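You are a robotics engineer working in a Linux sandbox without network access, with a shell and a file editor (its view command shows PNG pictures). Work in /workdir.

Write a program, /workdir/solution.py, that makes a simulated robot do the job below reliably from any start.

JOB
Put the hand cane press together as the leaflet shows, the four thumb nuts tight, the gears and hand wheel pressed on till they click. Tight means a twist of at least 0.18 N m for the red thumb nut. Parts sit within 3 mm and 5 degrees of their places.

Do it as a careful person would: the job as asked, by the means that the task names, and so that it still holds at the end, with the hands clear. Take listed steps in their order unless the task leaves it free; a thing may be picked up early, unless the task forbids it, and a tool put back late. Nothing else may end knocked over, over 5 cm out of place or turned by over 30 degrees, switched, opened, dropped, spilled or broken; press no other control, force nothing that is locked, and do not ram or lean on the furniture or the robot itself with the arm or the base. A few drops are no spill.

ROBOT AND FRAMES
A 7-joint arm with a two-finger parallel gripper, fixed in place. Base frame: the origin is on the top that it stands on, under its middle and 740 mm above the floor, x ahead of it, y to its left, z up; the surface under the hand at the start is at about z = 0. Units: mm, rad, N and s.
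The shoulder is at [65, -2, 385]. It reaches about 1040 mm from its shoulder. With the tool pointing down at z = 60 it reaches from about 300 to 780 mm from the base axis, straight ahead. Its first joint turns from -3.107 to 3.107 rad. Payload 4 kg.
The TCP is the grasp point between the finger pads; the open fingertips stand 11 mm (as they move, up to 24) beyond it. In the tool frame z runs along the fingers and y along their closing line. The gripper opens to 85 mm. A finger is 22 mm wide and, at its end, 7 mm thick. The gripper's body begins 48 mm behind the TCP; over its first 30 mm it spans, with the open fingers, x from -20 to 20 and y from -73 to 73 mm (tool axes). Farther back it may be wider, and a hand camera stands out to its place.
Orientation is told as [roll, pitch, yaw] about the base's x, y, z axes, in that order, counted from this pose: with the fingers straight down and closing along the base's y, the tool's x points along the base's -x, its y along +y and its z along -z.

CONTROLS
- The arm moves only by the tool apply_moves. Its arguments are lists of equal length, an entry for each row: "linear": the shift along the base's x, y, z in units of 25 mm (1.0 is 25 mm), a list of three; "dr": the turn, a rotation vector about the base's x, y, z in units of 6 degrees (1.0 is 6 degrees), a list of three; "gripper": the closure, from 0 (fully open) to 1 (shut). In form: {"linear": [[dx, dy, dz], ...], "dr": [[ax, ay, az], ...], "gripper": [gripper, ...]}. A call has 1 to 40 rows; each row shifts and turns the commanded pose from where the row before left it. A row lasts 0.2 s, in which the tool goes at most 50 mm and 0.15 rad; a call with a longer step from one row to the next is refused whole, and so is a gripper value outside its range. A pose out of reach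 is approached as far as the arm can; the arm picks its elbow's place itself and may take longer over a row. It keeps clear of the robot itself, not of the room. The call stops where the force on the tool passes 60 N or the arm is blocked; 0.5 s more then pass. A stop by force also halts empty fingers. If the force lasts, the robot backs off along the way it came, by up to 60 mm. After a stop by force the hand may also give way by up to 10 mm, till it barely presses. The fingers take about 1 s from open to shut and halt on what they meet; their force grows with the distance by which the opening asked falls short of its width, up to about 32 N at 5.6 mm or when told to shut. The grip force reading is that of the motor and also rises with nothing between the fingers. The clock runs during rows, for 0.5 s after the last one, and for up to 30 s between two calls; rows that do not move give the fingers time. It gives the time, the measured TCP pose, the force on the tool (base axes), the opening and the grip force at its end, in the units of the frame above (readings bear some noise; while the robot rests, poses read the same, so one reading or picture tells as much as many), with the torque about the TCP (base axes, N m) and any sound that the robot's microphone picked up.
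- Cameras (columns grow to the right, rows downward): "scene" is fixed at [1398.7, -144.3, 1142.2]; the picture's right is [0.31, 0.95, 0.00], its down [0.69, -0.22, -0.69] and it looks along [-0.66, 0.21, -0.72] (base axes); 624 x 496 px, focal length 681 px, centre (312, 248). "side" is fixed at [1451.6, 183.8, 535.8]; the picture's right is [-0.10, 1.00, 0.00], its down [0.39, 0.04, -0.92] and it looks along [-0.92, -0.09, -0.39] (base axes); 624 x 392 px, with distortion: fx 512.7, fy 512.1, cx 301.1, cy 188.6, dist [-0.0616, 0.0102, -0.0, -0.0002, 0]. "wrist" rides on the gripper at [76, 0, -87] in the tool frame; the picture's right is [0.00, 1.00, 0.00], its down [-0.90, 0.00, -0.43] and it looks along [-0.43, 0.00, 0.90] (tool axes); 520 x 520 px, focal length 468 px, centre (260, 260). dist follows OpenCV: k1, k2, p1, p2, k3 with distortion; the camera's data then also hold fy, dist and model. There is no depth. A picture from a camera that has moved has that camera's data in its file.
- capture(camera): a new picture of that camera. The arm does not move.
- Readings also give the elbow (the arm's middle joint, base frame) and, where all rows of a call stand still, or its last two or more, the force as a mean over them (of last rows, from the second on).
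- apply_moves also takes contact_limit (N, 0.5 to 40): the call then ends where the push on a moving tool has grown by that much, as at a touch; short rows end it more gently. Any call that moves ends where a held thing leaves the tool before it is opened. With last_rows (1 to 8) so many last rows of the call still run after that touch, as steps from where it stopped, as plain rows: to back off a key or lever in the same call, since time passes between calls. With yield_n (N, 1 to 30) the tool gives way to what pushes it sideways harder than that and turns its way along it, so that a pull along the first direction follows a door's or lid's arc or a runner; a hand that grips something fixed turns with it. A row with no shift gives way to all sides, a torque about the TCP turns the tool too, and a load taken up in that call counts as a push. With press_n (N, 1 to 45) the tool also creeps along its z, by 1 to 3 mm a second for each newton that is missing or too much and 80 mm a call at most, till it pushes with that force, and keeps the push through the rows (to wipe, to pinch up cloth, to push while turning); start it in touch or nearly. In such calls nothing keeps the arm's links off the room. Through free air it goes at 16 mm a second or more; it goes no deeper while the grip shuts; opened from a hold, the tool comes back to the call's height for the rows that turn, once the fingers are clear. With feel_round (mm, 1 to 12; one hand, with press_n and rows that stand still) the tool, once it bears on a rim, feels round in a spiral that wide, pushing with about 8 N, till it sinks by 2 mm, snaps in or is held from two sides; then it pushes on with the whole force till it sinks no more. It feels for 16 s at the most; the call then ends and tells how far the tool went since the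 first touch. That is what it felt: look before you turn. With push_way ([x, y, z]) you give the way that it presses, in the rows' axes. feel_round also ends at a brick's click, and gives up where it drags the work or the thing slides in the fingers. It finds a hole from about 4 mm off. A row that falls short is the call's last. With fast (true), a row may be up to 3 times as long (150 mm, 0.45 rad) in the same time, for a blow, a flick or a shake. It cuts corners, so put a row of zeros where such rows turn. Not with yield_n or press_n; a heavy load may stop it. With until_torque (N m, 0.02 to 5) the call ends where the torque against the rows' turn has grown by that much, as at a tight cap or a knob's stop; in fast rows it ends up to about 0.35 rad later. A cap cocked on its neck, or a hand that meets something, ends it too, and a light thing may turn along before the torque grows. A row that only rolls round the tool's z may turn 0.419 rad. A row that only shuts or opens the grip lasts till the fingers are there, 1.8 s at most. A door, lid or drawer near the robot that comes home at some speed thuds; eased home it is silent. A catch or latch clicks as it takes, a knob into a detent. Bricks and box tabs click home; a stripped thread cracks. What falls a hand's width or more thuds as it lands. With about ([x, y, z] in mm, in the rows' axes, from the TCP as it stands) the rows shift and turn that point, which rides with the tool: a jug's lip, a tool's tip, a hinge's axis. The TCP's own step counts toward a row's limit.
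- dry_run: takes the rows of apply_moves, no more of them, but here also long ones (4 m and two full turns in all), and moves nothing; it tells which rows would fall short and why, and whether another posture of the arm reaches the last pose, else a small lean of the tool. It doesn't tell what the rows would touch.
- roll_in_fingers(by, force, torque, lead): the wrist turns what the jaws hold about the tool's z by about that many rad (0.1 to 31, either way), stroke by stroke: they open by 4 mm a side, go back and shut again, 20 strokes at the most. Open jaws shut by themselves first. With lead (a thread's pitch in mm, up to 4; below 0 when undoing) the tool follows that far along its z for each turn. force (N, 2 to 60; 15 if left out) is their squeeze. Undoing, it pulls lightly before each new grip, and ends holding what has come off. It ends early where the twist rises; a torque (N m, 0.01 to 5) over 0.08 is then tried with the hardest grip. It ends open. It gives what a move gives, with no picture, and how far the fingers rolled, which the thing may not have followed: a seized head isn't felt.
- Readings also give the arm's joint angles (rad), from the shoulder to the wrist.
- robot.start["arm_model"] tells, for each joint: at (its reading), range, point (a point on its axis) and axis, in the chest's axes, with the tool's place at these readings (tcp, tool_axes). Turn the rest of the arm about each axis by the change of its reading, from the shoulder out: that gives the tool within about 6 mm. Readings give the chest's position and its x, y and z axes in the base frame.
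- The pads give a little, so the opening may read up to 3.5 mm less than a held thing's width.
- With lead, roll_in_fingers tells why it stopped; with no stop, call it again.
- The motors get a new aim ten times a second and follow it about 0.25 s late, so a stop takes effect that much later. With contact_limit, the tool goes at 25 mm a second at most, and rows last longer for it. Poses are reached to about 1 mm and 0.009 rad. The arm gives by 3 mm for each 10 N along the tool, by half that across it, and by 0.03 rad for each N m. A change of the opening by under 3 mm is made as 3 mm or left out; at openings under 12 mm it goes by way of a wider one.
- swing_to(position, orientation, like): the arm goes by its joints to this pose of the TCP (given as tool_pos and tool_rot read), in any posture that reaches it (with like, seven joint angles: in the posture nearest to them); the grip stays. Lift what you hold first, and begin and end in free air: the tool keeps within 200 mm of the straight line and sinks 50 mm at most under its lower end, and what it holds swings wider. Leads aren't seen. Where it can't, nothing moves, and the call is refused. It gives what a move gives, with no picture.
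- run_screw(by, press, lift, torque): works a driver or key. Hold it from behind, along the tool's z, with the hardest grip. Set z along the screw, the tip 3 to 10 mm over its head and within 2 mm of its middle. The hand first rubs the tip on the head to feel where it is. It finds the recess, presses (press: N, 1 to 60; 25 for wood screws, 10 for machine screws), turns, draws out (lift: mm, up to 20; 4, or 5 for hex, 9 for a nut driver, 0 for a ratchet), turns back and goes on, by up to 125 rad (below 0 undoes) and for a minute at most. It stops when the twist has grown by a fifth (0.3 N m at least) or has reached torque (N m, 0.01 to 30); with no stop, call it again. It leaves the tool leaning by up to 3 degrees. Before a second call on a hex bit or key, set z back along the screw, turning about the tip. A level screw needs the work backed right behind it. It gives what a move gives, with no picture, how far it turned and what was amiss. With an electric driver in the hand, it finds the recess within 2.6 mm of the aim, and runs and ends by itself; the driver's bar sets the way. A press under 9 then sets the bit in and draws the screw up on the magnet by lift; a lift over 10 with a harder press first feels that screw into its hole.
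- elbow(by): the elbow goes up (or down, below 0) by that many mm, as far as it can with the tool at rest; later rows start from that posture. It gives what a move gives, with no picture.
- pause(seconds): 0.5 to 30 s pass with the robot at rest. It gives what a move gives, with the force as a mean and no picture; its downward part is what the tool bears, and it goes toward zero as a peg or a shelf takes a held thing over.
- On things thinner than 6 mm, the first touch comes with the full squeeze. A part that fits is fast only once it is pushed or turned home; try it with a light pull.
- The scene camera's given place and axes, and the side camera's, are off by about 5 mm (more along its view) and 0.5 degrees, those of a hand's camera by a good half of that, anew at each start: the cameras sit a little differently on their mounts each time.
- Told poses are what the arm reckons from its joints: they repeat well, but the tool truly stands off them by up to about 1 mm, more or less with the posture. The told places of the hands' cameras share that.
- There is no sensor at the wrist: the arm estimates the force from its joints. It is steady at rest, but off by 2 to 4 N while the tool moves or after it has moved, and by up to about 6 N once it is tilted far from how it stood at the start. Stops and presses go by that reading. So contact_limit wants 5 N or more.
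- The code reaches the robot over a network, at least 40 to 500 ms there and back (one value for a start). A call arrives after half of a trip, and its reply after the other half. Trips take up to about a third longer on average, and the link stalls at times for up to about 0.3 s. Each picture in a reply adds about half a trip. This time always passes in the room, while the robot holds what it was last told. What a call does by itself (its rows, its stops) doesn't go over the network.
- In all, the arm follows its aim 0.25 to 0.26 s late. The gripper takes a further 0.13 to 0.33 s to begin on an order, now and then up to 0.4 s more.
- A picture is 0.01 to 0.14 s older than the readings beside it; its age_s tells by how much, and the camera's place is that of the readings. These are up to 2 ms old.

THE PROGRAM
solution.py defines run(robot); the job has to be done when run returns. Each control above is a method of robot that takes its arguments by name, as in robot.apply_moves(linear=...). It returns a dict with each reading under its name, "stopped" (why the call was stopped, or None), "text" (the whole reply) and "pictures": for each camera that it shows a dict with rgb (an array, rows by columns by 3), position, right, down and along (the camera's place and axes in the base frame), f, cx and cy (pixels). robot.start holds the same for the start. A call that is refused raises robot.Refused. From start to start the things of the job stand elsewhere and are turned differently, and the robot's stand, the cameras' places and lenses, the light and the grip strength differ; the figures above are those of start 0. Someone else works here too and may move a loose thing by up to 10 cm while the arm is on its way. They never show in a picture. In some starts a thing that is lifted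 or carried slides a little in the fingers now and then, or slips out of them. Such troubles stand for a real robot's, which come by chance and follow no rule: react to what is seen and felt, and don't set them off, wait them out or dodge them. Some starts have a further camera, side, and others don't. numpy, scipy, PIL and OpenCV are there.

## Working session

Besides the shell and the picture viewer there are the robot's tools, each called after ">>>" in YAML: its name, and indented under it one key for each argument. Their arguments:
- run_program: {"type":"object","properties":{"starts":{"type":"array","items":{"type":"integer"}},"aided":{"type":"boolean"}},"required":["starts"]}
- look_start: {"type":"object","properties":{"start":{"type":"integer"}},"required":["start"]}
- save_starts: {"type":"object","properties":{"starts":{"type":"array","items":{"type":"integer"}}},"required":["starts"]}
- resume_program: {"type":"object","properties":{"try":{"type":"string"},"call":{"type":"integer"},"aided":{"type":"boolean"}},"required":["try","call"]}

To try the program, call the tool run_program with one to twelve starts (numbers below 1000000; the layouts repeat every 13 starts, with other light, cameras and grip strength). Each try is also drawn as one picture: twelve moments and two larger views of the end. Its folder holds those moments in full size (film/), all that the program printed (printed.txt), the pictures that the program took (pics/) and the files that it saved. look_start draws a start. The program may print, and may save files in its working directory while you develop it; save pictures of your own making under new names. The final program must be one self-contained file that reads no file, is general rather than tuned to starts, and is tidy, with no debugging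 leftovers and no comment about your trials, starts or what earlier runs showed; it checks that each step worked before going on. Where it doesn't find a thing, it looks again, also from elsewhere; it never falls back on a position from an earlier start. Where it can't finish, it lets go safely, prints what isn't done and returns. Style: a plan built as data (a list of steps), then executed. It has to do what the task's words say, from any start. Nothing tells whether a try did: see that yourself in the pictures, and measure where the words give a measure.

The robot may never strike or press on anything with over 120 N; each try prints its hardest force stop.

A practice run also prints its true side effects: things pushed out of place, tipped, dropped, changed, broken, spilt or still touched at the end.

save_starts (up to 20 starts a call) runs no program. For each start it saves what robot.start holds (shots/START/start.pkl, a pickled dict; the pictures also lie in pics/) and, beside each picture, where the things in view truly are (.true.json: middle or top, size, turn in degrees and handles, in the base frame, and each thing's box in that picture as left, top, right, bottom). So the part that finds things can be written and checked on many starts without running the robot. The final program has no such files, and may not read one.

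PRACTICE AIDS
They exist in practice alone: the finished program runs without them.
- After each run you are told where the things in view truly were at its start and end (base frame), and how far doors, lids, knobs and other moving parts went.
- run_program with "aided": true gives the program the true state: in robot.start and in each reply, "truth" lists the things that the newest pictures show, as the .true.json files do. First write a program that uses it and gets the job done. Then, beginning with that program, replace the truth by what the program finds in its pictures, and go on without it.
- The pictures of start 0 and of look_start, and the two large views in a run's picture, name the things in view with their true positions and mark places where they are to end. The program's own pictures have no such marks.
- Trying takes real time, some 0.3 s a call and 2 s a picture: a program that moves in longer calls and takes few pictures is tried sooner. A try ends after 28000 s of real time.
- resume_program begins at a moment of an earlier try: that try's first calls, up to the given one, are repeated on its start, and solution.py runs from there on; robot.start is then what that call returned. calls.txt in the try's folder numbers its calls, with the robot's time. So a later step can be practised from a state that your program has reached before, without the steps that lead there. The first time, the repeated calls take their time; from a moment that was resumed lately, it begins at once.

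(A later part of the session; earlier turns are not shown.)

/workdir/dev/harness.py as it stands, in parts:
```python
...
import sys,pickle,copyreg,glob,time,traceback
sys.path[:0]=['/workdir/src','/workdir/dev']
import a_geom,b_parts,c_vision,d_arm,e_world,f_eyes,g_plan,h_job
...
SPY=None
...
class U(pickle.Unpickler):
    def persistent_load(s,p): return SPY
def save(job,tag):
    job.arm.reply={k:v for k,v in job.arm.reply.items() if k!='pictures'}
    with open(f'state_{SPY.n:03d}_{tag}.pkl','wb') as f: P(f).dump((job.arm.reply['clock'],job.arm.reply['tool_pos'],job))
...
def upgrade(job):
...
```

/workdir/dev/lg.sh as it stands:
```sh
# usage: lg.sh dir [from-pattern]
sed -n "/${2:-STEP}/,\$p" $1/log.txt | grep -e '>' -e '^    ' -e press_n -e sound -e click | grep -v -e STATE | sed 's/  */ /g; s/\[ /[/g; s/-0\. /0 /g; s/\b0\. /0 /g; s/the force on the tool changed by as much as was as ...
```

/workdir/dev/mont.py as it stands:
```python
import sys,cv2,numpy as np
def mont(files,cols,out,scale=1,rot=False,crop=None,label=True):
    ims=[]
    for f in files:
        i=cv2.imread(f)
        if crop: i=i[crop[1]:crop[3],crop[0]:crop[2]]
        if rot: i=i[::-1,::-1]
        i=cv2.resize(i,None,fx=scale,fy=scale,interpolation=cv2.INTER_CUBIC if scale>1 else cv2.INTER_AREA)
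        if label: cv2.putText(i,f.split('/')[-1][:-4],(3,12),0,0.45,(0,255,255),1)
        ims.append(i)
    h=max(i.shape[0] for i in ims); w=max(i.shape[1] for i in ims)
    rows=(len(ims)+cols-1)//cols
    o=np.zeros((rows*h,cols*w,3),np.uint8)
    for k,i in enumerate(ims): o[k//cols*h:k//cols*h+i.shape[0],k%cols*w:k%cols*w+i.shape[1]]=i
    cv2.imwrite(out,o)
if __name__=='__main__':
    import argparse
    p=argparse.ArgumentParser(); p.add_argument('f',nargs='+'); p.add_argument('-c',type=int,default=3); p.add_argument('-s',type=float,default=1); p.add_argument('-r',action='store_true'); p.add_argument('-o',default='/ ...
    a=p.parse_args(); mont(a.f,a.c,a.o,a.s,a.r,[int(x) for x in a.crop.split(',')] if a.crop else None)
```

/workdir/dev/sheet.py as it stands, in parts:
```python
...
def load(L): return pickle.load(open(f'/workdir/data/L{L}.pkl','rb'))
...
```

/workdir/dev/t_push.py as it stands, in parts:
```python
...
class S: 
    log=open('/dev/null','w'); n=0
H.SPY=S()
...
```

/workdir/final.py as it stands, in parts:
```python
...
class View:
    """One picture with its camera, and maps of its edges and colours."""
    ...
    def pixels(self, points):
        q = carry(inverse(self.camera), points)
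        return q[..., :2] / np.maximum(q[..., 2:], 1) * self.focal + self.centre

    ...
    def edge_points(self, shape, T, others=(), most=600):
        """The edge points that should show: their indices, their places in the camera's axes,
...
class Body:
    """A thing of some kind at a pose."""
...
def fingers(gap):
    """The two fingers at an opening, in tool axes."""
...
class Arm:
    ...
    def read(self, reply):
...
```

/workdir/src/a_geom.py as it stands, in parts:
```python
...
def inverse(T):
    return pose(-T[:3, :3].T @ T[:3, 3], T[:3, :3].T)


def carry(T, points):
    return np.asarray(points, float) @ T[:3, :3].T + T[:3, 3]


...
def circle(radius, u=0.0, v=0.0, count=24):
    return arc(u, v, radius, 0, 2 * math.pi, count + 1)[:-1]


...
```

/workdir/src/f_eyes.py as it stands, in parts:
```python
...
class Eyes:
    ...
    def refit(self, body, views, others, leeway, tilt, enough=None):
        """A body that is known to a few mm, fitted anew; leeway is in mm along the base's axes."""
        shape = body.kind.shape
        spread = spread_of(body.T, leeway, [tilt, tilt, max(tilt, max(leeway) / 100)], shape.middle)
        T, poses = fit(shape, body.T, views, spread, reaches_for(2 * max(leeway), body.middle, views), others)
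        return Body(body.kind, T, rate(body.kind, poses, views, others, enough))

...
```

View /workdir/v/a.png

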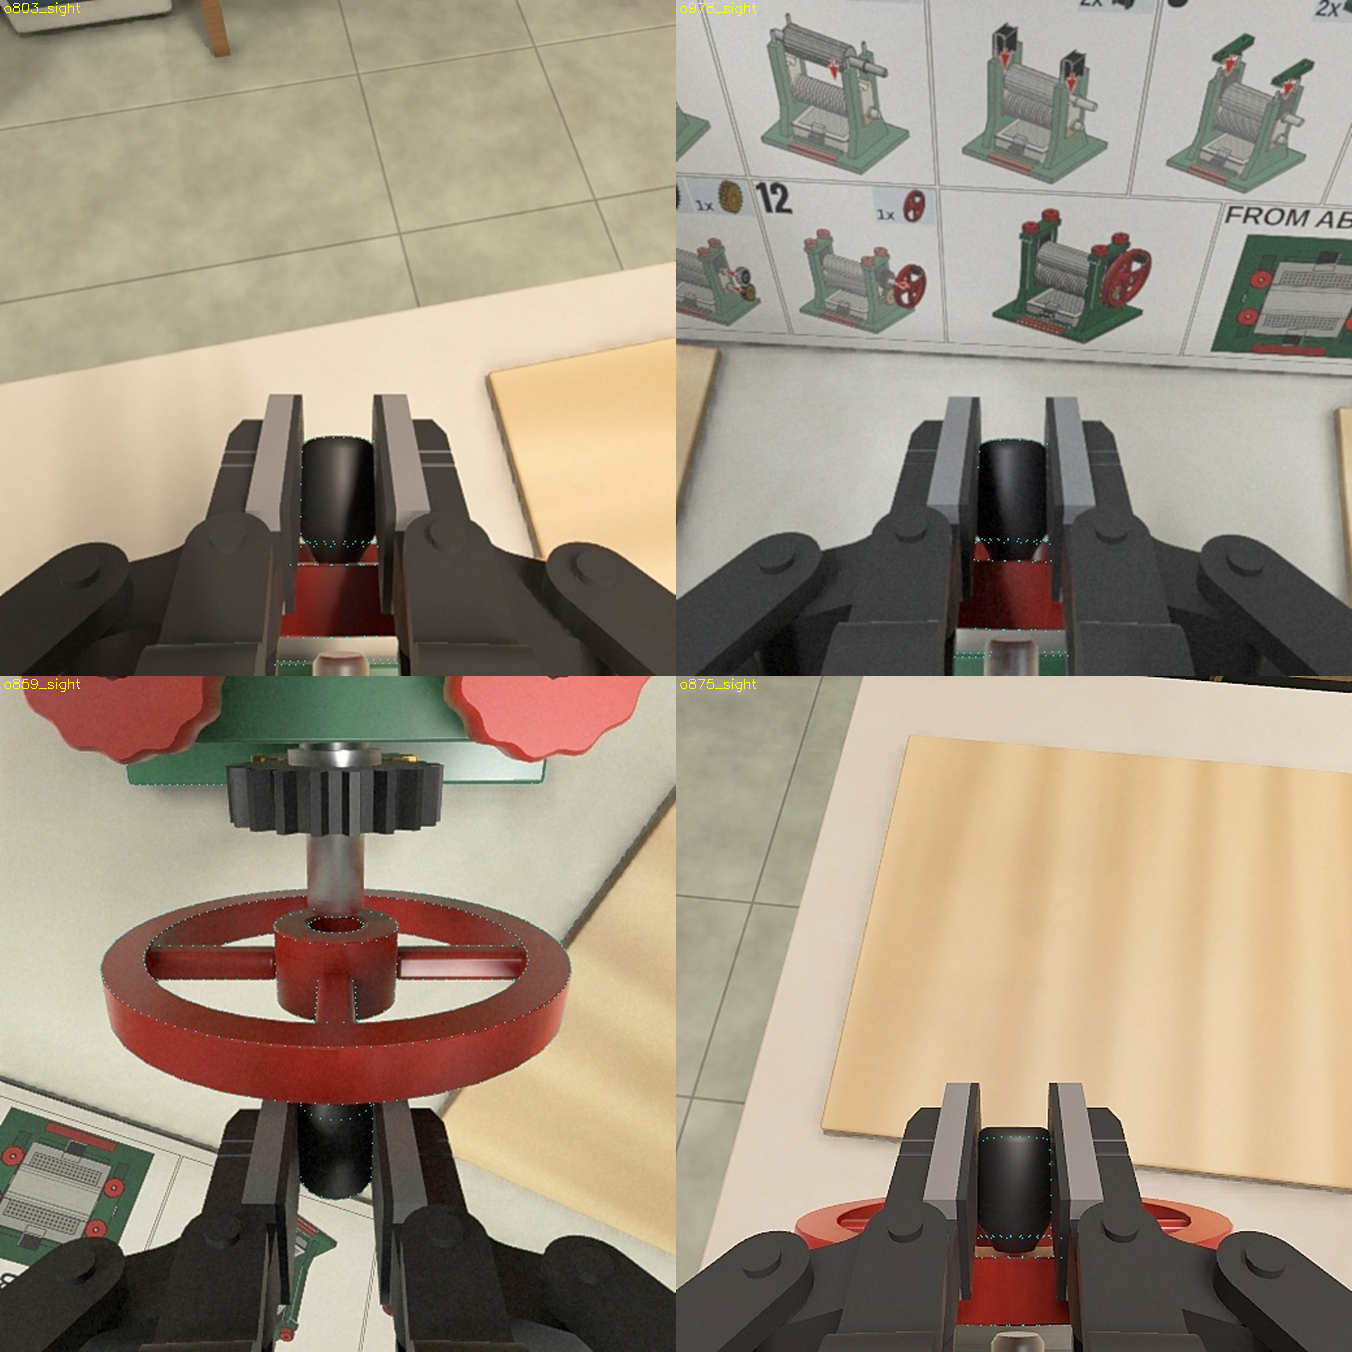

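```bash
cd /workdir && for s in 26 27; do echo "== $s"; grep -n -B16 "TROUBLE the part does not" runs/028_start$s/log.txt | sed 's/  */ /g; s/\[ /[/g; s/-0\. /0 /g; s/\b0\. /0 /g; s/the force on the tool changed by as much as was asked; the commanded pose now lies on the row.s line, as far along as the tool got/TOUCH/g' | cut -c1-330; done; echo; grep -h "> entered\|> felt" runs/028_start*/log.txt | sed 's/the force on the tool changed.*tool got/TOUCH/' | grep -c . ; grep  "> entered st\|> felt" runs/028_start*/log.txt | sed 's/the force on the tool changed.*tool got/TOUCH/; s/runs.028_//'
```

```text
== 26
776-#552 t1605.9 apply_moves 7 p[410.1, 376.7, 259.9] f[-2.2, -0.3, -0.2] gap25.6/34.1 J-0.058,2.354 
777-#553 t1607.5 swing_to p[490.8, 306.9, 258.8] f[-0.5, -1.0, 1.4] gap25.6/33.6 J0.023,2.244 
778-#554 t1609.0 apply_moves 3 p[490.5, 307.6, 243.4] f[-1.5, 1.4, 4.2] gap25.6/33.7 J0.017,2.243 
779-#555 t1609.0 capture {'camera': 'wrist'} 
780- > sight 1.11 [-1.76 0.03 1.64 0 0.02 0 ] 1.01 [-0.076 -0.413 0.353 -0.001 0.001 0 ]
781-#556 t1610.8 apply_moves 1 p[490.9, 307.1, 242.4] f[-1.6, 0.4, 2.9] gap25.6/34.0 J0.026,2.224 
782-#557 t1612.4 apply_moves 4 {'contact_limit': 10} p[490.6, 307.0, 223.8] f[-0.2, 0.2, 2.0] gap25.6/34.2 J0.021,2.222 
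783-#558 t1612.4 capture {'camera': 'wrist'} 
784- > sight 1.11 [0 0.2 0.75 -0.01 0 0 ] 0.97 [0.021 -0.174 -0.088 0.001 0.001 0.001]
785-#559 t1614.3 apply_moves 2 p[491.1, 306.3, 220.2] f[-1.1, 0.8, 1.2] gap25.6/33.7 J0.021,2.224 
786- > entry [-0.21 -0.16 0.15 0 0 0 ]
787-#560 t1615.9 apply_moves 4 {'contact_limit': 7} p[490.8, 307.1, 218.6] f[0.7, 0.7, 1.4] gap25.6/33.6 J0.017,2.22 stopped in row 3: TOUCH {'stopped in row 3': "TOUCH"}
788- > entered stopped in row 3: TOUCH 12.3 lead 12
789-#561 t1624.8 apply_moves 3 {'press_n': 8, 'feel_round': 3, 'push_way': [-0.0, -0.0, -1.0]} p[489.9, 306.0, 215.7] f[-1.5, 1.0, 1.0] gap25.6/33.8 J-0.01,2.222 stopped in row 3: it sank and bears again, or is held from two sides; the commanded pose is now the measured one {'mean force': [-2.71, -0.77, 8.87], 'the tool went sin
790- 
791- > felt 9.4 [0.59 -0.75 -9.38 -0.02 0 -0.01]
792: > TROUBLE the part does not go in [490. 306. 216.]
== 27
900-#642 t1938.0 apply_moves 4 p[580.8, -415.5, 179.9] f[0.2, 1.0, -3.2] gap25.6/39.1 J0.037,-2.416 
901-#643 t1952.1 swing_to p[338.8, -218.7, 242.6] f[0.7, 0.4, -1.5] gap25.6/40.1 J-0.044,2.091 
902-#644 t1953.4 apply_moves 2 p[338.8, -218.7, 242.5] f[0.7, 0.3, -1.3] gap25.6/39.6 J-0.044,2.091 {'mean force': [0.61, 0.42, -1.27]}
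903-#645 t1953.4 capture {'camera': 'wrist'} 
904- > sight 1.15 [-1.53 0.06 1.49 0.01 0.03 0 ] 0.96 [-0.218 0.031 -0.091 0.001 0.001 0.001]
905-#646 t1955.3 apply_moves 1 p[338.6, -219.5, 241.2] f[-0.5, 0.2, -1.5] gap25.6/39.6 J-0.031,2.054 
906-#647 t1957.0 apply_moves 4 {'contact_limit': 10} p[337.8, -218.6, 223.6] f[-0.9, 0.7, -0.3] gap25.6/39.7 J-0.031,2.049 
907-#648 t1957.0 capture {'camera': 'wrist'} 
908- > sight 1.13 [-0.34 0.82 0.4 -0.01 0.02 -0.01] 1.01 [0.014 -0.013 -0.401 0.001 0.002 0.001]
909-#649 t1959.1 apply_moves 2 p[337.9, -218.5, 220.4] f[-1.8, 0.6, -1.3] gap25.6/39.8 J-0.019,2.019 
910- > entry [0.08 0.17 -0.07 0 0 0 ]
911-#650 t1960.8 apply_moves 4 {'contact_limit': 7} p[338.5, -217.7, 215.5] f[0.8, 2.0, 0.0] gap25.6/39.5 J-0.023,2.018 stopped in row 4: TOUCH {'stopped in row 4': "TOUCH"}
912- > entered stopped in row 4: TOUCH 9.2 lead 12
913-#651 t1967.4 apply_moves 3 {'press_n': 8, 'feel_round': 3, 'push_way': [-0.0, -0.0, -1.0]} p[338.5, -217.4, 215.4] f[0.7, -0.3, -0.5] gap25.6/39.9 J-0.014,1.983 stopped in row 3: it sank and bears again, or is held from two sides; the commanded pose is now the measured one {'mean force': [-0.71, 2.08, 6.95], 'the tool went s
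914- 
915- > felt 9.1 [0.8 0.64 -9.11 0 -0.01 0.01]
916: > TROUBLE the part does not go in [338. -217. 215.]

124
start26/log.txt:  > entered stopped in row 3: TOUCH 10.0 lead 6
start26/log.txt:  > felt 2.3 [ 2.69 -1.01 -2.33 -0.02 -0.01 -0.01]
start26/log.txt:  > entered stopped in row 4: TOUCH 11.0 lead 12
start26/log.txt:  > felt 7.5 [ 1.21 -0.38 -7.49 -0.01 -0.02  0.  ]
start26/log.txt:  > entered stopped in row 3: TOUCH 12.3 lead 12
start26/log.txt:  > felt 9.4 [ 0.59 -0.75 -9.38 -0.02 -0.   -0.01]
start26/log.txt:  > entered stopped in row 4: TOUCH 8.5 lead 12
start26/log.txt:  > entered stopped in row 4: TOUCH 8.1 lead 12
start26/log.txt:  > entered stopped in row 4: TOUCH 11.9 lead 12
start26/log.txt:  > felt 7.4 [ 1.71 -0.35 -7.36  0.01 -0.    0.01]
start27/log.txt:  > entered stopped in row 4: TOUCH 8.0 lead 12
start27/log.txt:  > entered stopped in row 4: TOUCH 8.4 lead 12
start27/log.txt:  > entered stopped in row 4: TOUCH 9.2 lead 12
start27/log.txt:  > felt 9.1 [ 0.8   0.64 -9.11 -0.   -0.01  0.01]
start27/log.txt:  > entered stopped in row 4: TOUCH 8.6 lead 12
start27/log.txt:  > entered stopped in row 4: TOUCH 8.4 lead 12
start28/log.txt:  > entered stopped in row 3: TOUCH 9.2 lead 6
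start28/log.txt:  > felt 2.0 [-0.54  1.9  -2.03 -0.    0.01  0.  ]
start28/log.txt:  > entered stopped in row 4: TOUCH 8.5 lead 12
start28/log.txt:  > entered stopped in row 4: TOUCH 7.5 lead 12
start28/log.txt:  > entered stopped in row 4: TOUCH 7.8 lead 12
start28/log.txt:  > entered stopped in row 4: TOUCH 8.9 lead 12
start29/log.txt:  > entered stopped in row 4: TOUCH 8.5 lead 12
start29/log.txt:  > entered stopped in row 4: TOUCH 8.0 lead 12
start29/log.txt:  > entered stopped in row 4: TOUCH 12.4 lead 12
start29/log.txt:  > felt 8.0 [ 1.65  0.38 -8.03  0.01  0.01 -0.  ]
start29/log.txt:  > entered stopped in row 4: TOUCH 8.5 lead 12
start30/log.txt:  > entered stopped in row 4: TOUCH 10.3 lead 12
start30/log.txt:  > felt 7.3 [ 1.63 -0.18 -7.32 -0.   -0.01  0.  ]
start30/log.txt:  > entered stopped in row 4: TOUCH 8.3 lead 12
start30/log.txt:  > entered stopped in row 4: TOUCH 7.8 lead 12
start31/log.txt:  > entered stopped in row 4: TOUCH 8.3 lead 12
start31/log.txt:  > entered stopped in row 4: TOUCH 8.3 lead 12
start31/log.txt:  > entered stopped in row 4: TOUCH 8.4 lead 12
start31/log.txt:  > entered stopped in row 4: TOUCH 7.6 lead 12
start31/log.txt:  > entered stopped in row 4: TOUCH 17.1 lead 20
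```

```bash
cd /workdir && bash dev/lg.sh runs/028_start27 "STEP thumb nut 4" 170 | sed -n '1,45p'
```

```text
 > STEP thumb nut 4
 > search [('thumb nut', 1.09, [508.0, -400.1, 8.0, 6.1, -47.5, -4.6])] 0.4s
 > search ('NONE', ['black gear']) 1.2s
 > choice 4.24 inf
 > pick 43 1.5 [0.74 0.05 -0.67]
 > TROUBLE no free path [494. -407. 107.]
 > frame 1.03 [0.21 -0.02 0.06 0 0 0 ]
 > search [('board', 1.11, [59.4, -304.9, -1.7, -0.0, 0.0, 0.0]), ('board', 1.09, [637.8, -292.9, -1.4, 0.1, -0.1, -178.8])] 3.4s
 > search [('hand wheel', 1.05, [729.1, -365.1, 65.8, -0.0, 0.0, 1.3])] 3.8s
 > search ('NONE', []) 0.0s
 > search ('NONE', []) 0.0s
 > search ('NONE', []) 0.0s
 > search [('brass gear', 1.02, [548.4, -324.0, 31.2, 0.2, 0.4, 1.1])] 2.5s
 > search [('black gear', 0.99, [603.4, -322.8, 31.1, -8.9, 0.3, -179.0])] 2.9s
 > search [('thumb nut', 1.15, [507.7, -400.0, 7.2, 23.4, -44.0, -27.0])] 1.5s
 > search ('NONE', []) 0.0s
 > search [('thumb nut', 1.13, [508.0, -400.2, 8.9, 5.8, -49.4, -3.3])] 0.4s
 > search ('NONE', ['black gear']) 1.6s
 > choice 3.53 inf
 > pick 43 1.5 [0.76 0.06 -0.65]
 > TROUBLE no free path [501. -410. 107.]
 > frame 1.02 [-0.09 -0.14 -0.02 0 0 0 ]
 > search [('board', 1.11, [59.1, -304.6, -1.9, 0.0, -0.0, -180.0]), ('board', 1.1, [637.9, -292.7, -1.8, -0.1, 0.1, 1.2])] 2.8s
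 > search [('hand wheel', 1.08, [729.1, -364.9, 65.6, 0.0, 0.0, 1.3])] 4.3s
 > search ('NONE', []) 0.0s
 > search ('NONE', []) 0.0s
 > search ('NONE', []) 0.0s
 > search [('brass gear', 1.01, [548.5, -324.0, 31.1, -0.0, 0.4, 1.1])] 2.2s
 > search [('black gear', 0.99, [603.6, -322.8, 30.9, -8.9, 0.1, 1.2])] 3.0s
 > search [('thumb nut', 1.15, [507.9, -400.0, 7.0, 8.4, -48.5, -6.5])] 1.5s
 > search ('NONE', []) 0.0s
 > search [('thumb nut', 1.13, [508.0, -400.1, 9.0, -21.1, -46.0, 32.6])] 0.4s
 > search ('NONE', ['black gear']) 1.6s
 > choice 3.77 inf
 > pick 32 0.0 [0.76 0.06 -0.65]
 > TROUBLE no free path [500. -410. 107.]
 > frame 1.03 [-0.19 0.05 -0.01 0 0 0 ]
 > search [('board', 1.13, [59.3, -305.2, -1.6, -0.0, -0.0, -180.0]), ('board', 1.1, [637.9, -292.8, -1.7, -0.1, 0.1, 1.2])] 3.2s
 > search [('hand wheel', 1.08, [729.2, -365.1, 65.7, 0.0, 0.1, 1.3])] 4.8s
 > search ('NONE', []) 0.0s
 > search ('NONE', []) 0.0s
 > search ('NONE', []) 0.0s
 > search [('brass gear', 1.01, [548.5, -324.1, 31.2, 0.1, 0.3, 1.2])] 2.3s
 > search [('black gear', 0.99, [603.6, -322.9, 31.0, -8.8, -0.0, 1.3])] 3.5s
 > search [('thumb nut', 1.15, [507.9, -400.2, 7.0, 7.2, -48.7, -5.2])] 1.5s
```

```bash
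cd /workdir && cat > dev/sights.py <<'EOF'
import sys,re,glob,collections,numpy as np
R=collections.defaultdict(list)
for fn in sorted(sum((glob.glob(f'/workdir/runs/{p}/log.txt') for p in sys.argv[1:]),[])):
    st=None;n=0
    for l in open(fn):
        if '> STEP' in l: st=' '.join(l.split()[2:4])
        if '> gripped' in l: n=0; gap=l.split()[2]
        m=re.match(r'\s*> sight (\S+) \[(.*?)\] (\S+) \[(.*?)\]',l)
        if m:
            v=np.array(m[2].split(),float)
            if n==0: R[st].append([float(m[1]),v,gap])
            else: R[st][-1][1]=R[st][-1][1]+v
            n+=1
for k,rows in R.items():
    V=np.array([r[1] for r in rows])
    print(k,len(V),'mean',V.mean(0)[:3].round(1),'sd',V.std(0)[:3].round(1),'maxturn',np.abs(V[:,3:]).max().round(2))
    if k[:3] in('thu',): print('   ',' '.join(f"{np.hypot(*r[1][:2]):.1f}/{r[1][2]:+.1f}/{r[2]}" for r in rows))
EOF
python3 dev/sights.py '028_*'; grep -h "feel_round" runs/028_start2[67]/log.txt | sed 's/.*stopped in row//' | cut -c1-330; ls runs/028_start26/o55*; python3 dev/mont.py runs/028_start26/o558_sight.jpg runs/028_start27/o648_sight.jpg -c 2 -s 3 --crop 150,220,370,440
```

```text
juice pan 6 mean [-0.3 -0.3  1.1] sd [0.6 1.2 0.5] maxturn 0.05
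pulp sieve 6 mean [ 0.1 -0.5 -0.1] sd [0.2 0.4 0.1] maxturn 0.02
bronze bearing 12 mean [-0.1  0.1  0.1] sd [0.4 0.8 0.5] maxturn 0.01
grooved roller 6 mean [-0.5  0.   0.9] sd [0.5 0.4 0.3] maxturn 0.01
white spacer 12 mean [ 0.3  0.  -0.3] sd [0.4 0.2 0.3] maxturn 0.02
fluted roller 6 mean [-0.3  0.2  1.3] sd [0.4 0.5 0.5] maxturn 0.01
black pressure 12 mean [ 0.1 -0.1 -0.1] sd [0.4 0.4 0.3] maxturn 0.01
yoke on 12 mean [-0.2 -0.1 -0. ] sd [0.4 0.6 0.4] maxturn 0.02
thumb nut 26 mean [-0.3  0.1  1.5] sd [1.6 0.8 0.5] maxturn 0.06
    1.4/+2.0/24.8 1.8/+2.4/25.6 0.9/+1.2/25.2 1.6/+1.9/24.8 2.3/+1.6/25.6 1.2/+1.3/25.6 1.4/+1.3/25.6 2.1/+1.9/25.6 1.6/+1.1/25.6 1.4/+1.4/25.6 2.3/+2.1/25.6 0.7/+1.1/24.8 2.0/+1.1/25.6 1.8/+1.6/25.2 2.1/+1.7/24.9 1.6/+1.2/25.5 1.5/+0.7/24.9 2.2/+1.9/24.9 1.7/+0.9/25.6 1.6/+0.3/25.6 2.4/+2.3/24.8 0.1/+1.5/24.8 2.2/+1.7/25.6 1.4/+1.6/25.6 2.0/+2.3/25.6 2.7/+0.9/25.2
brass gear 6 mean [ 0.1  0.  -0.1] sd [0.5 0.3 0.2] maxturn 0.01
black gear 6 mean [-0.1  0.  -0.3] sd [0.5 0.6 0.3] maxturn 0.01
hand wheel 6 mean [-2.1 -0.   1. ] sd [4.3 0.6 1.2] maxturn 0.19
 3': 'it sank and bears again, or is held from two sides; the commanded pose is now the measured one'}
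#518 t1344.0 apply_moves 3 {'press_n': 8, 'feel_round': 3, 'push_way': [-0.0, -0.0, -1.0]} p[505.2, 168.8, 214.3] f[-4.2, -3.3, 11.2] gap24.8/33.9 J-0.077,2.402  {'mean force': [-1.17, -1.46, 8.57], 'the tool went since the first touch': [-0.5, -0.1, -1.3]}
 3': 'it sank and bears again, or is held from two sides; the commanded pose is now the measured one'}
 3': 'it sank and bears again, or is held from two sides; the commanded pose is now the measured one'}
 3': 'it sank and bears again, or is held from two sides; the commanded pose is now the measured one'}
runs/028_start26/o555_sight.jpg
runs/028_start26/o558_sight.jpg
```

View /workdir/v/a.png

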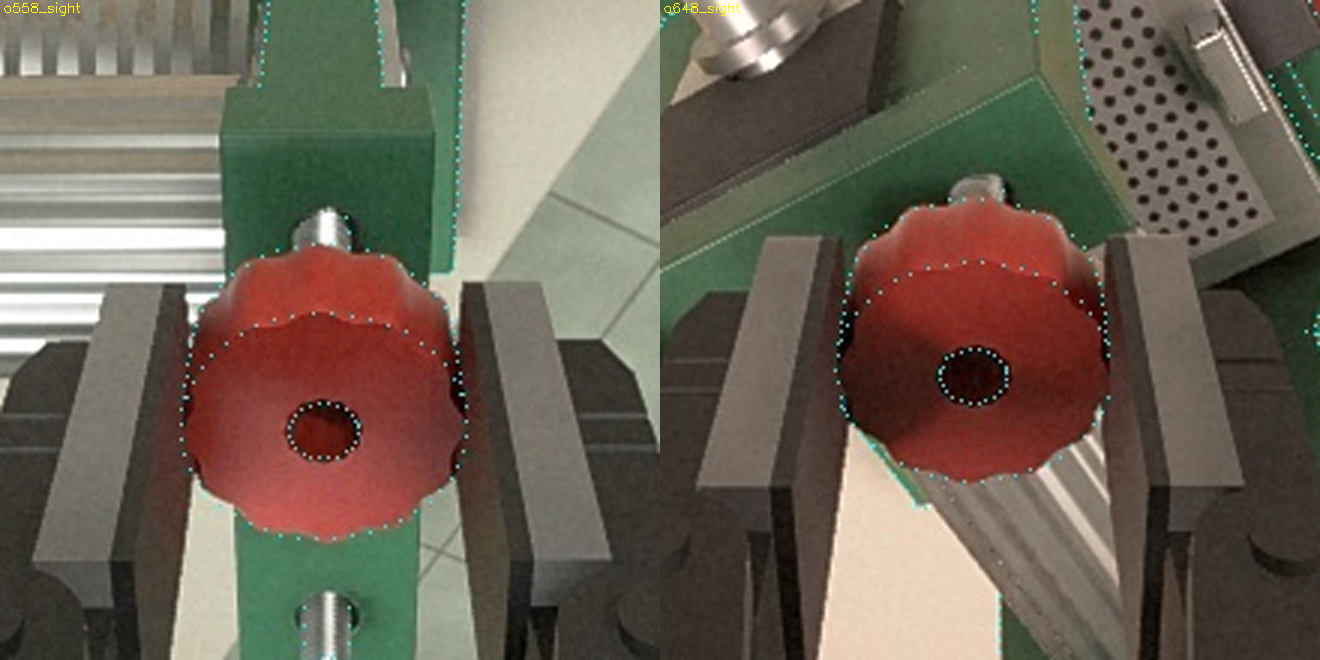

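```bash
cd /workdir && cat > dev/checks.py <<'EOF'
import sys,re,glob,collections,numpy as np
R=collections.defaultdict(list)
for fn in sorted(sum((glob.glob(f'/workdir/runs/{p}/log.txt') for p in sys.argv[1:]),[])):
    st=None
    for l in open(fn):
        if '> STEP' in l: st=' '.join(l.split()[2:4]); R[st].append(None)
        m=re.match(r'\s*> check (\S+) \[(.*?)\] (\S+)',l)
        if m and m[1]!='None': R[st][-1]=np.r_[np.array(m[2].split(),float),float(m[3]),float(m[1])]
for k,rows in R.items():
    V=np.array([r for r in rows if r is not None]); n=np.linalg.norm(V[:,:3],axis=1)
    print(f'{k:16}',len(V),'mean',V.mean(0)[:3].round(1),'sd',V.std(0)[:3].round(1),'max',n.max().round(1),'deg',V[:,3].max(),'minrate',V[:,4].min())
    if k[:3] in('jui','pul'): print('   ',V[:,:4].tolist())
EOF
python3 dev/checks.py '028_*'; for s in 26 28 31; do bash dev/lg.sh runs/028_start$s "STEP juice" 170 | sed -n '3,13p' | grep -v register; done; python3 dev/mont.py $(ls runs/028_start26/o*_sight.jpg | sed -n 2p) $(ls runs/028_start28/o*_sight.jpg | sed -n 2p) $(ls runs/028_start31/o*_sight.jpg | sed -n 2p) $(ls runs/028_start30/o*_sight.jpg | sed -n 4p) -c 2 -s 1.3
```

```text
juice pan        6 mean [ 0.1 -0.7  0.7] sd [0.8 0.6 0.1] max 2.0 deg 0.5 minrate 0.91
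    [[0.7, -1.3, 1.0, 0.4], [-0.2, -1.2, 0.6, 0.5], [1.2, -1.4, 0.7, 0.1], [0.5, -0.3, 0.6, 0.4], [-0.4, 0.1, 0.7, 0.2], [-1.2, -0.0, 0.7, 0.3]]
pulp sieve       6 mean [-0.6  0.4  0.3] sd [0.9 0.6 0.2] max 2.7 deg 0.6 minrate 1.0
    [[-0.9, 0.4, 0.1, 0.4], [-0.0, -0.4, 0.3, 0.2], [0.4, 0.9, 0.2, 0.2], [0.1, 0.6, 0.2, 0.2], [-2.3, 1.2, 0.6, 0.6], [-0.9, -0.2, 0.4, 0.3]]
bronze bearing   12 mean [-0.2 -0.   0. ] sd [0.3 0.3 0.1] max 0.6 deg 1.1 minrate 1.02
grooved roller   6 mean [0.  0.1 0.5] sd [0.2 0.5 0.2] max 0.9 deg 0.7 minrate 0.9
white spacer     12 mean [-0.3 -0.   0.3] sd [0.3 0.4 0.2] max 0.9 deg 0.7 minrate 0.87
fluted roller    6 mean [-0.  -0.2 -0.1] sd [0.5 0.6 0.1] max 1.2 deg 2.4 minrate 0.89
black pressure   12 mean [-0.   0.1  0.7] sd [0.3 0.2 0.1] max 1.0 deg 1.7 minrate 0.9
yoke on          12 mean [-0.2 -0.4  0.7] sd [0.4 0.4 0.3] max 2.0 deg 3.0 minrate 0.86
thumb nut        24 mean [ 0.1 -0.1  0.7] sd [0.2 0.1 0.3] max 1.3 deg 2.0 minrate 1.07
brass gear       6 mean [ 0.5 -0.2  0.1] sd [0.4 0.5 0.2] max 1.4 deg 0.5 minrate 0.94
black gear       6 mean [-0.  -0.2 -0.2] sd [0.4 0.2 0.5] max 1.4 deg 0.5 minrate 0.91
hand wheel       4 mean [-0.6 -0.1  0.8] sd [1.  0.6 0.3] max 2.5 deg 5.5 minrate 0.94
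 > search ('NONE', ['pulp sieve']) 0.4s
 > choice 0.16 inf
 > pick 40 0.0 [0 0.01 -1. ]
 > hover 0.93 [-0.45 -0.67 1.32 0 0 0 ]
 > gripped 22.1 21.6 [-0.26 0.03 0.01 0 0 0 ]
 > sight 0.92 [-0.74 -0.39 -0.1 0 0.01 0 ] 0.0 [0 0 0 0 0 0.]
 > sight 0.9 [0.51 -0.45 0.69 -0.01 0 0.01] 1.08 [0.341 0.276 -0.385 -0.002 0 -0.001]
 > entry [-0.35 -0.2 -1.54 0 0 0 ]
 > entered stopped in row 3: TOUCH 10.0 lead 6
#84 t257.4 apply_moves 3 {'press_n': 8, 'feel_round': 3, 'push_way': [-0.0, -0.0, -1.0]} p[558.5, 219.1, 53.0] f[-1.9, -0.4, 3.4] gap22.1/33.5 J-0.052,2.37 stopped in row
 
 > choice 3.55 inf
 > pick 40 0.0 [0 0 -1.]
 > hover 0.93 [0.81 -0.86 0.47 0 0 0 ]
 > gripped 22.0 21.6 [0.13 0.53 -0.59 0 0 0 ]
 > sight 0.87 [-0.07 1.51 2.27 0.01 -0.01 0.01] 0.0 [0 0 0 0 0 0.]
 > sight 0.86 [-0.1 0.66 -0.54 0 0 0 ] 0.0 [0.784 0.026 -0.08 0.001 0 0.002]
 > entry [0.01 0.31 -0.43 0 0 0 ]
 > entered stopped in row 3: TOUCH 9.2 lead 6
#81 t247.4 apply_moves 3 {'press_n': 8, 'feel_round': 3, 'push_way': [-0.0, -0.0, -1.0]} p[532.0, -136.1, 52.5] f[-0.2, 0.7, -0.1] gap22.0/30.0 J-0.026,1.07 stopped in ro
 
 > felt 2.0 [-0.54 1.9 -2.03 0 0.01 0 ]
 > search ('NONE', ['pulp sieve', 'bronze bearing']) 1.3s
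 > choice 4.11 inf
 > pick 40 1.0 [-0.41 0 -0.91]
 > hover 0.94 [-0.34 -0.09 -0.35 0.01 0.01 0 ]
 > gripped 22.0 21.6 [0.66 0.02 -0.28 0 0 0 ]
 > sight 0.94 [-0.79 -0.62 1.89 -0.01 -0.01 0 ] 0.0 [-0.079 -0.143 -0.294 -0.001 -0.001 -0.007]
 > sight 0.95 [-0.52 -0.12 -0.2 0 0 0 ] 0.89 [-0.008 0.802 0.279 -0.001 0 -0.001]
 > entry [0.29 -0.02 -0.26 0 0 -0.01]
 > entered None 2.2 lead 6
 > laid -2.0 None [0.87 1.21 -1.44 -0.01 0 -0.01] [1.2 -1. 3.5]
```

View /workdir/v/a.png

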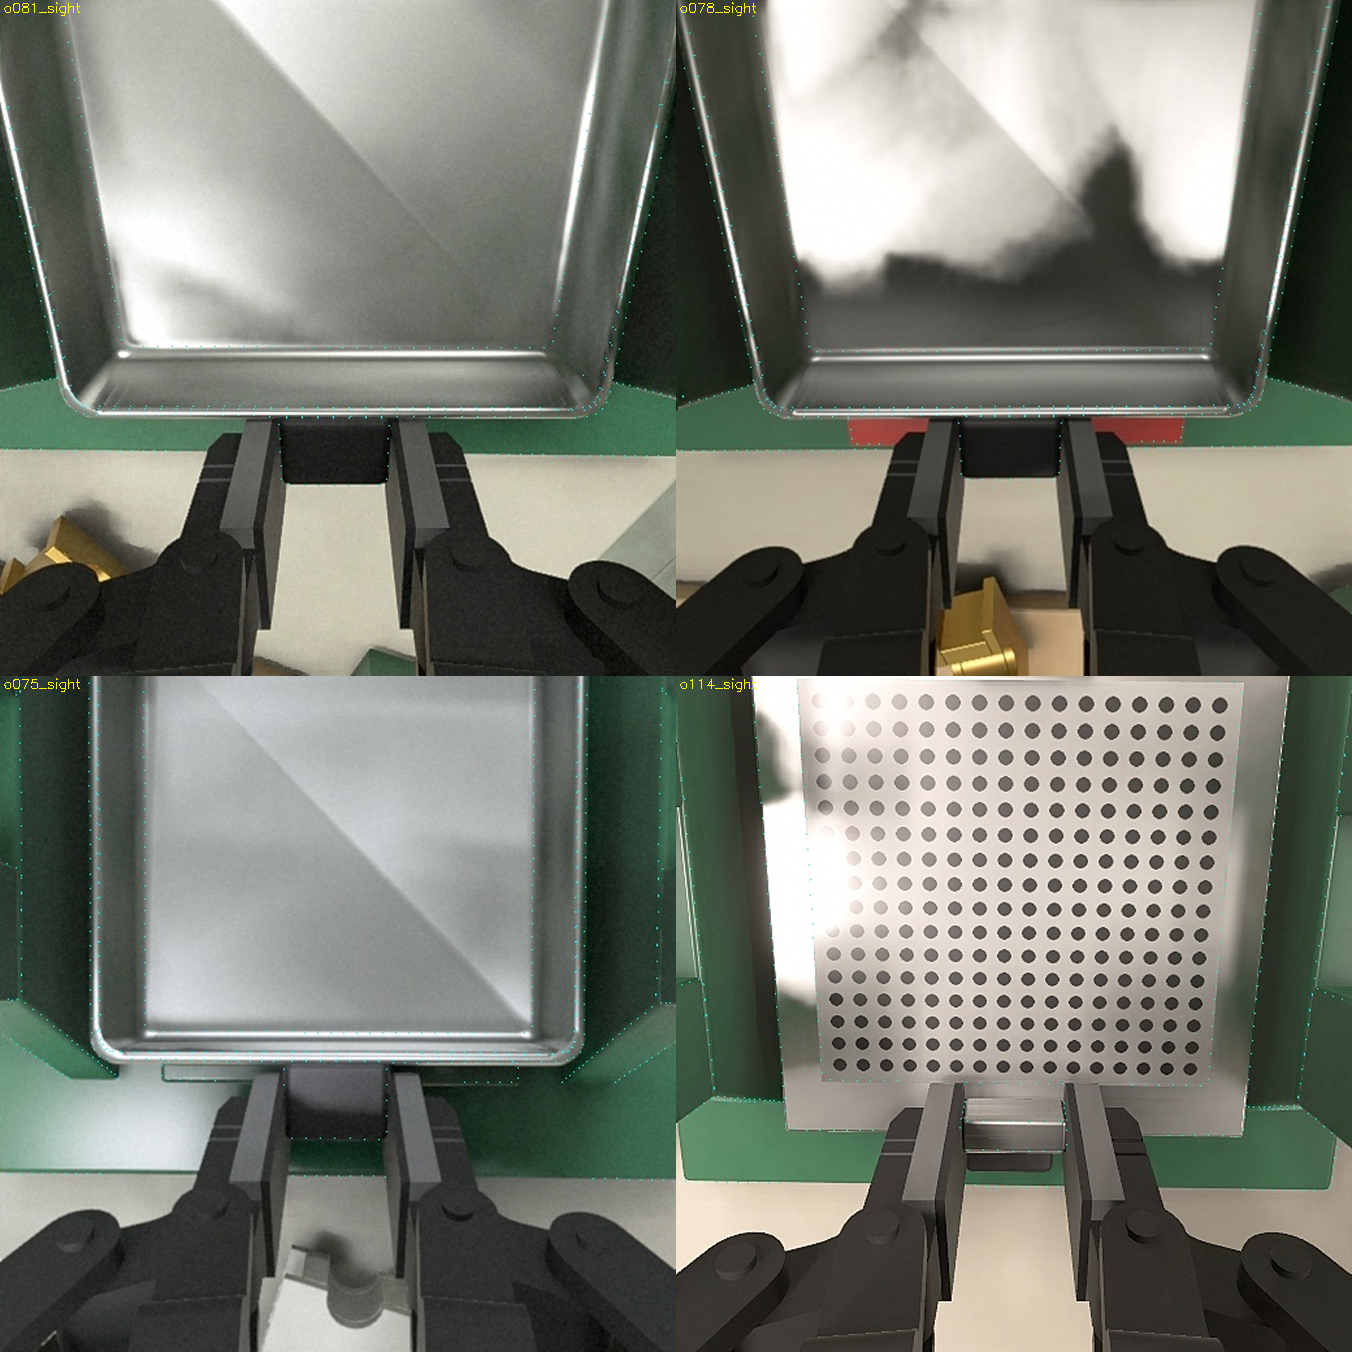

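```bash
cd /workdir && bash dev/lg.sh runs/028_start30 "STEP pulp" 170 | sed -n '3,13p'; cat > dev/pics.py <<'EOF'
"""views from a run's pics folder"""
import sys,json,glob,os; sys.path.insert(0,'/workdir/dev')
import harness as H
from harness import *
from PIL import Image
class S:
    log=open('/dev/null','w'); n=0
H.SPY=S()
def state(run,tag):
    c,p,job=H.U(open(glob.glob(f'/workdir/runs/{run}/state_*_{tag}.pkl')[0],'rb')).load(); H.upgrade(job); return job
def view(run,n,job,gap=None):
    b=f'/workdir/runs/{run}/pics/{n:03d}_wrist'; d=json.load(open(b+'.json')); d['rgb']=np.array(Image.open(b+'.png').convert('RGB'))
    v=View(d,job.eyes.mount,None,job.eyes.white); v.tool=v.told@inverse(job.eyes.lens)
    if gap is not None: v.hand=Body(fingers(round(gap)),v.tool)
    return v
def captures(run,frm):
    t=open(f'/workdir/runs/{run}/log.txt').read(); t=t[t.index(frm):]
    return [int(l.split()[0][1:]) for l in t.split('\n') if 'capture' in l]
EOF
cat runs/028_start29/pics/350_wrist.json | cut -c1-400; ls runs/028_start29/pics | tail -5; grep -c . runs/028_start29/calls.txt; sed -n '/STEP hand wheel/,$p' runs/028_start29/log.txt | grep capture | head -5; ls runs/028_start29/pics | grep -e '^7[89].*png' -e '^80.*png'
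```

```text
 > search ('NONE', ['yoke']) 0.0s
 > choice 4.93 inf
 > pick 40 0.5 [-0.1 -0.18 -0.98]
 > hover 0.99 [-0.76 0.32 1.01 0 0 0 ]
 > gripped 22.0 21.6 [-0.27 -0.27 -0.32 0 0 0 ]
 > sight 0.95 [0.37 -0.25 0.55 0 0 -0.01] 0.0 [0.697 0.131 -0.539 0 0 0.002]
 > sight 0.96 [0.09 0.12 -0.74 0 -0.01 0 ] 1.0 [0.706 -0.172 1.192 -0.005 -0.002 -0.003]
 > entry [-0.38 -0.23 0.36 0 0 0 ]
 > entered None 1.5 lead 6
 > laid -2.0 None [-0.92 0.45 0.44 0 0 0 ] [-0.4 -0.4 0.2]
 > register 0.96 [0.121 0.111 -0.043 0.001 0.001 -0.002]
{"position": [520.2, -35.7, 323.7], "right": [-0.8642, -0.5032, -0.0034], "down": [-0.4546, 0.7778, 0.434], "along": [-0.2158, 0.3765, -0.9009], "f": 467.8, "cx": 260.0, "cy": 260.0, "age_s": 0.053}
992_wrist.png
995_wrist.json
995_wrist.png
998_wrist.json
998_wrist.png
982
#784 t2442.0 capture  {'camera': 'wrist'} 
#787 t2455.3 capture  {'camera': 'wrist'} 
#791 t2471.8 capture  {'camera': 'wrist'} 
#800 t2493.8 capture  {'camera': 'wrist'} 
#803 t2496.6 capture  {'camera': 'wrist'} 
782_wrist.png
785_wrist.png
796_wrist.png
799_wrist.png
805_wrist.png
```

```bash
cd /workdir && cat >> dev/pics.py <<'EOF'
def picmap(run):
    cs=[int(l.split()[0][1:]) for l in open(f'/workdir/runs/{run}/log.txt') if "capture  {'camera': 'wrist'" in l]
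    fs=sorted(int(os.path.basename(f).split('_')[0]) for f in glob.glob(f'/workdir/runs/{run}/pics/*_wrist.png'))
    return dict(zip(cs[::-1],[f for f in fs if f>0][::-1]))
EOF
cat > dev/t_knob.py <<'EOF'
from pics import *
ims=[]
for run in ('028_start26','028_start29','028_start31'):
    job=state(run,'18'); m=picmap(run); cs=captures(run,'STEP hand wheel')[:2]
    vs=[view(run,m[c],job,85) for c in cs]
    w=[p for p in job.table.loose if p.kind is WHEEL][0]
    b=job.eyes.refit(w,vs,[],[2,2,1],0.02); print(b.rating,eul(b.T))
    for v in vs:
        c=v.pixels(carry(b.T,(15,0,45))); x,y=np.clip(c.astype(int),60,460)
        im=cv2.resize(v.rgb[y-60:y+60,x-60:x+60],None,fx=4,fy=4,interpolation=cv2.INTER_CUBIC).copy()
        k,q,pl,o=v.edge_points(WHEEL.shape,b.T,[],2000)
        for u in (q[:,:2]/q[:,2:]*v.focal+v.centre-(x-60,y-60)+.5)*4-.5: cv2.circle(im,tuple(np.int32(u)),1,(0,255,255),-1)
        ims.append(im)
cv2.imwrite('/workdir/v/a.png',np.vstack([np.hstack(ims[0::2]),np.hstack(ims[1::2])])[:,:,::-1])
EOF
cd dev && python3 t_knob.py
```

```text
Traceback (most recent call last):
  File "/workdir/dev/t_knob.py", line 4, in <module>
    job=state(run,'18'); m=picmap(run); cs=captures(run,'STEP hand wheel')[:2]
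  File "/workdir/dev/pics.py", line 10, in state
    c,p,job=H.U(open(glob.glob(f'/workdir/runs/{run}/state_*_{tag}.pkl')[0],'rb')).load(); H.upgrade(job); return job
            ~~~~~~~~~~~~~~~~~~~~~~~~~~~~~~~~~~~~~~~~~~~~~~~~~~~~~~~~~~~~~~~~~~~~~~~~~~~^^
AttributeError: Can't get attribute 'Refused' on <module '__main__' from '/workdir/dev/t_knob.py'>
```

View /workdir/v/a.png

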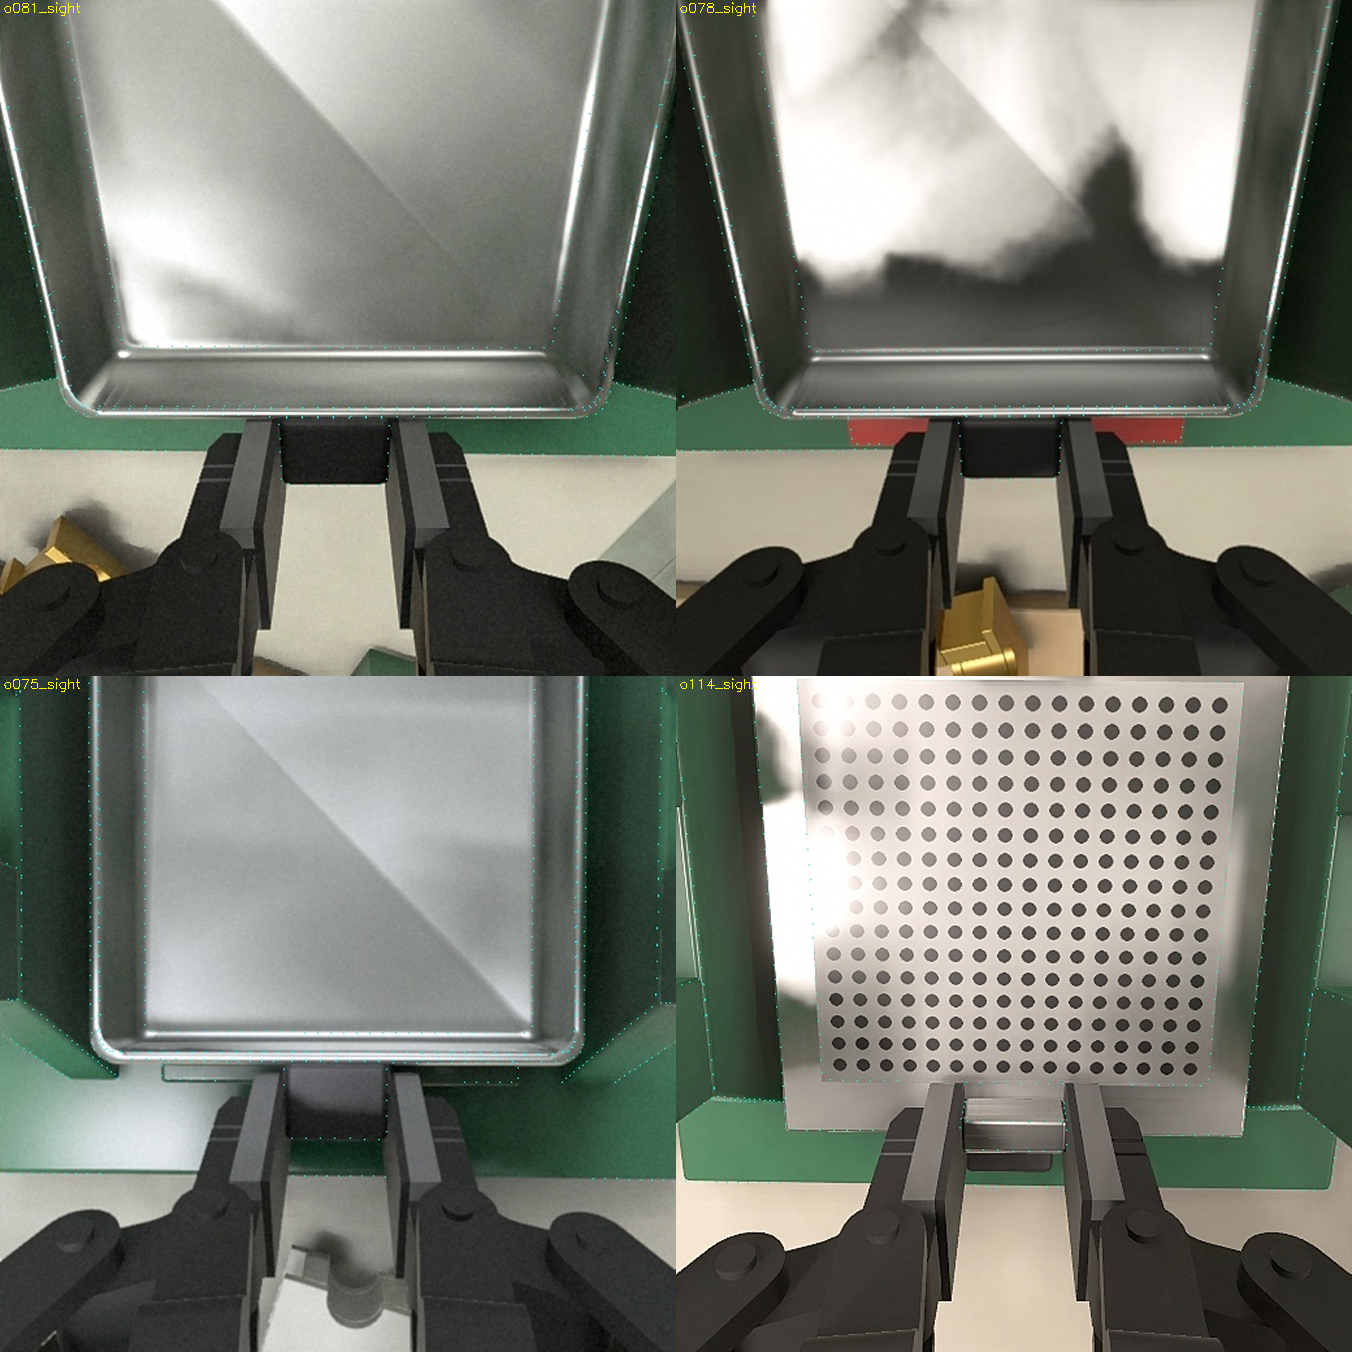

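```bash
cd /workdir/dev && python3 - <<'EOF'
s=open('harness.py').read()
s=s.replace('''    def persistent_load(s,p): return SPY
''','''    def persistent_load(s,p): return SPY
    def find_class(s,m,n): return getattr(SPY,'Refused',KeyError) if n=='Refused' else super().find_class(m,n)
''')
open('harness.py','w').write(s)
EOF
python3 t_knob.py
```

```text
0.9831420005462227 [246.9 503.4  66.   -0.1   0.1 135.1]
1.0499426765296296 [889.1 214.2  65.7   0.2   0.2  45.1]
1.0303561940825707 [429.2 780.8  65.7   0.2   0.   90.2]
```

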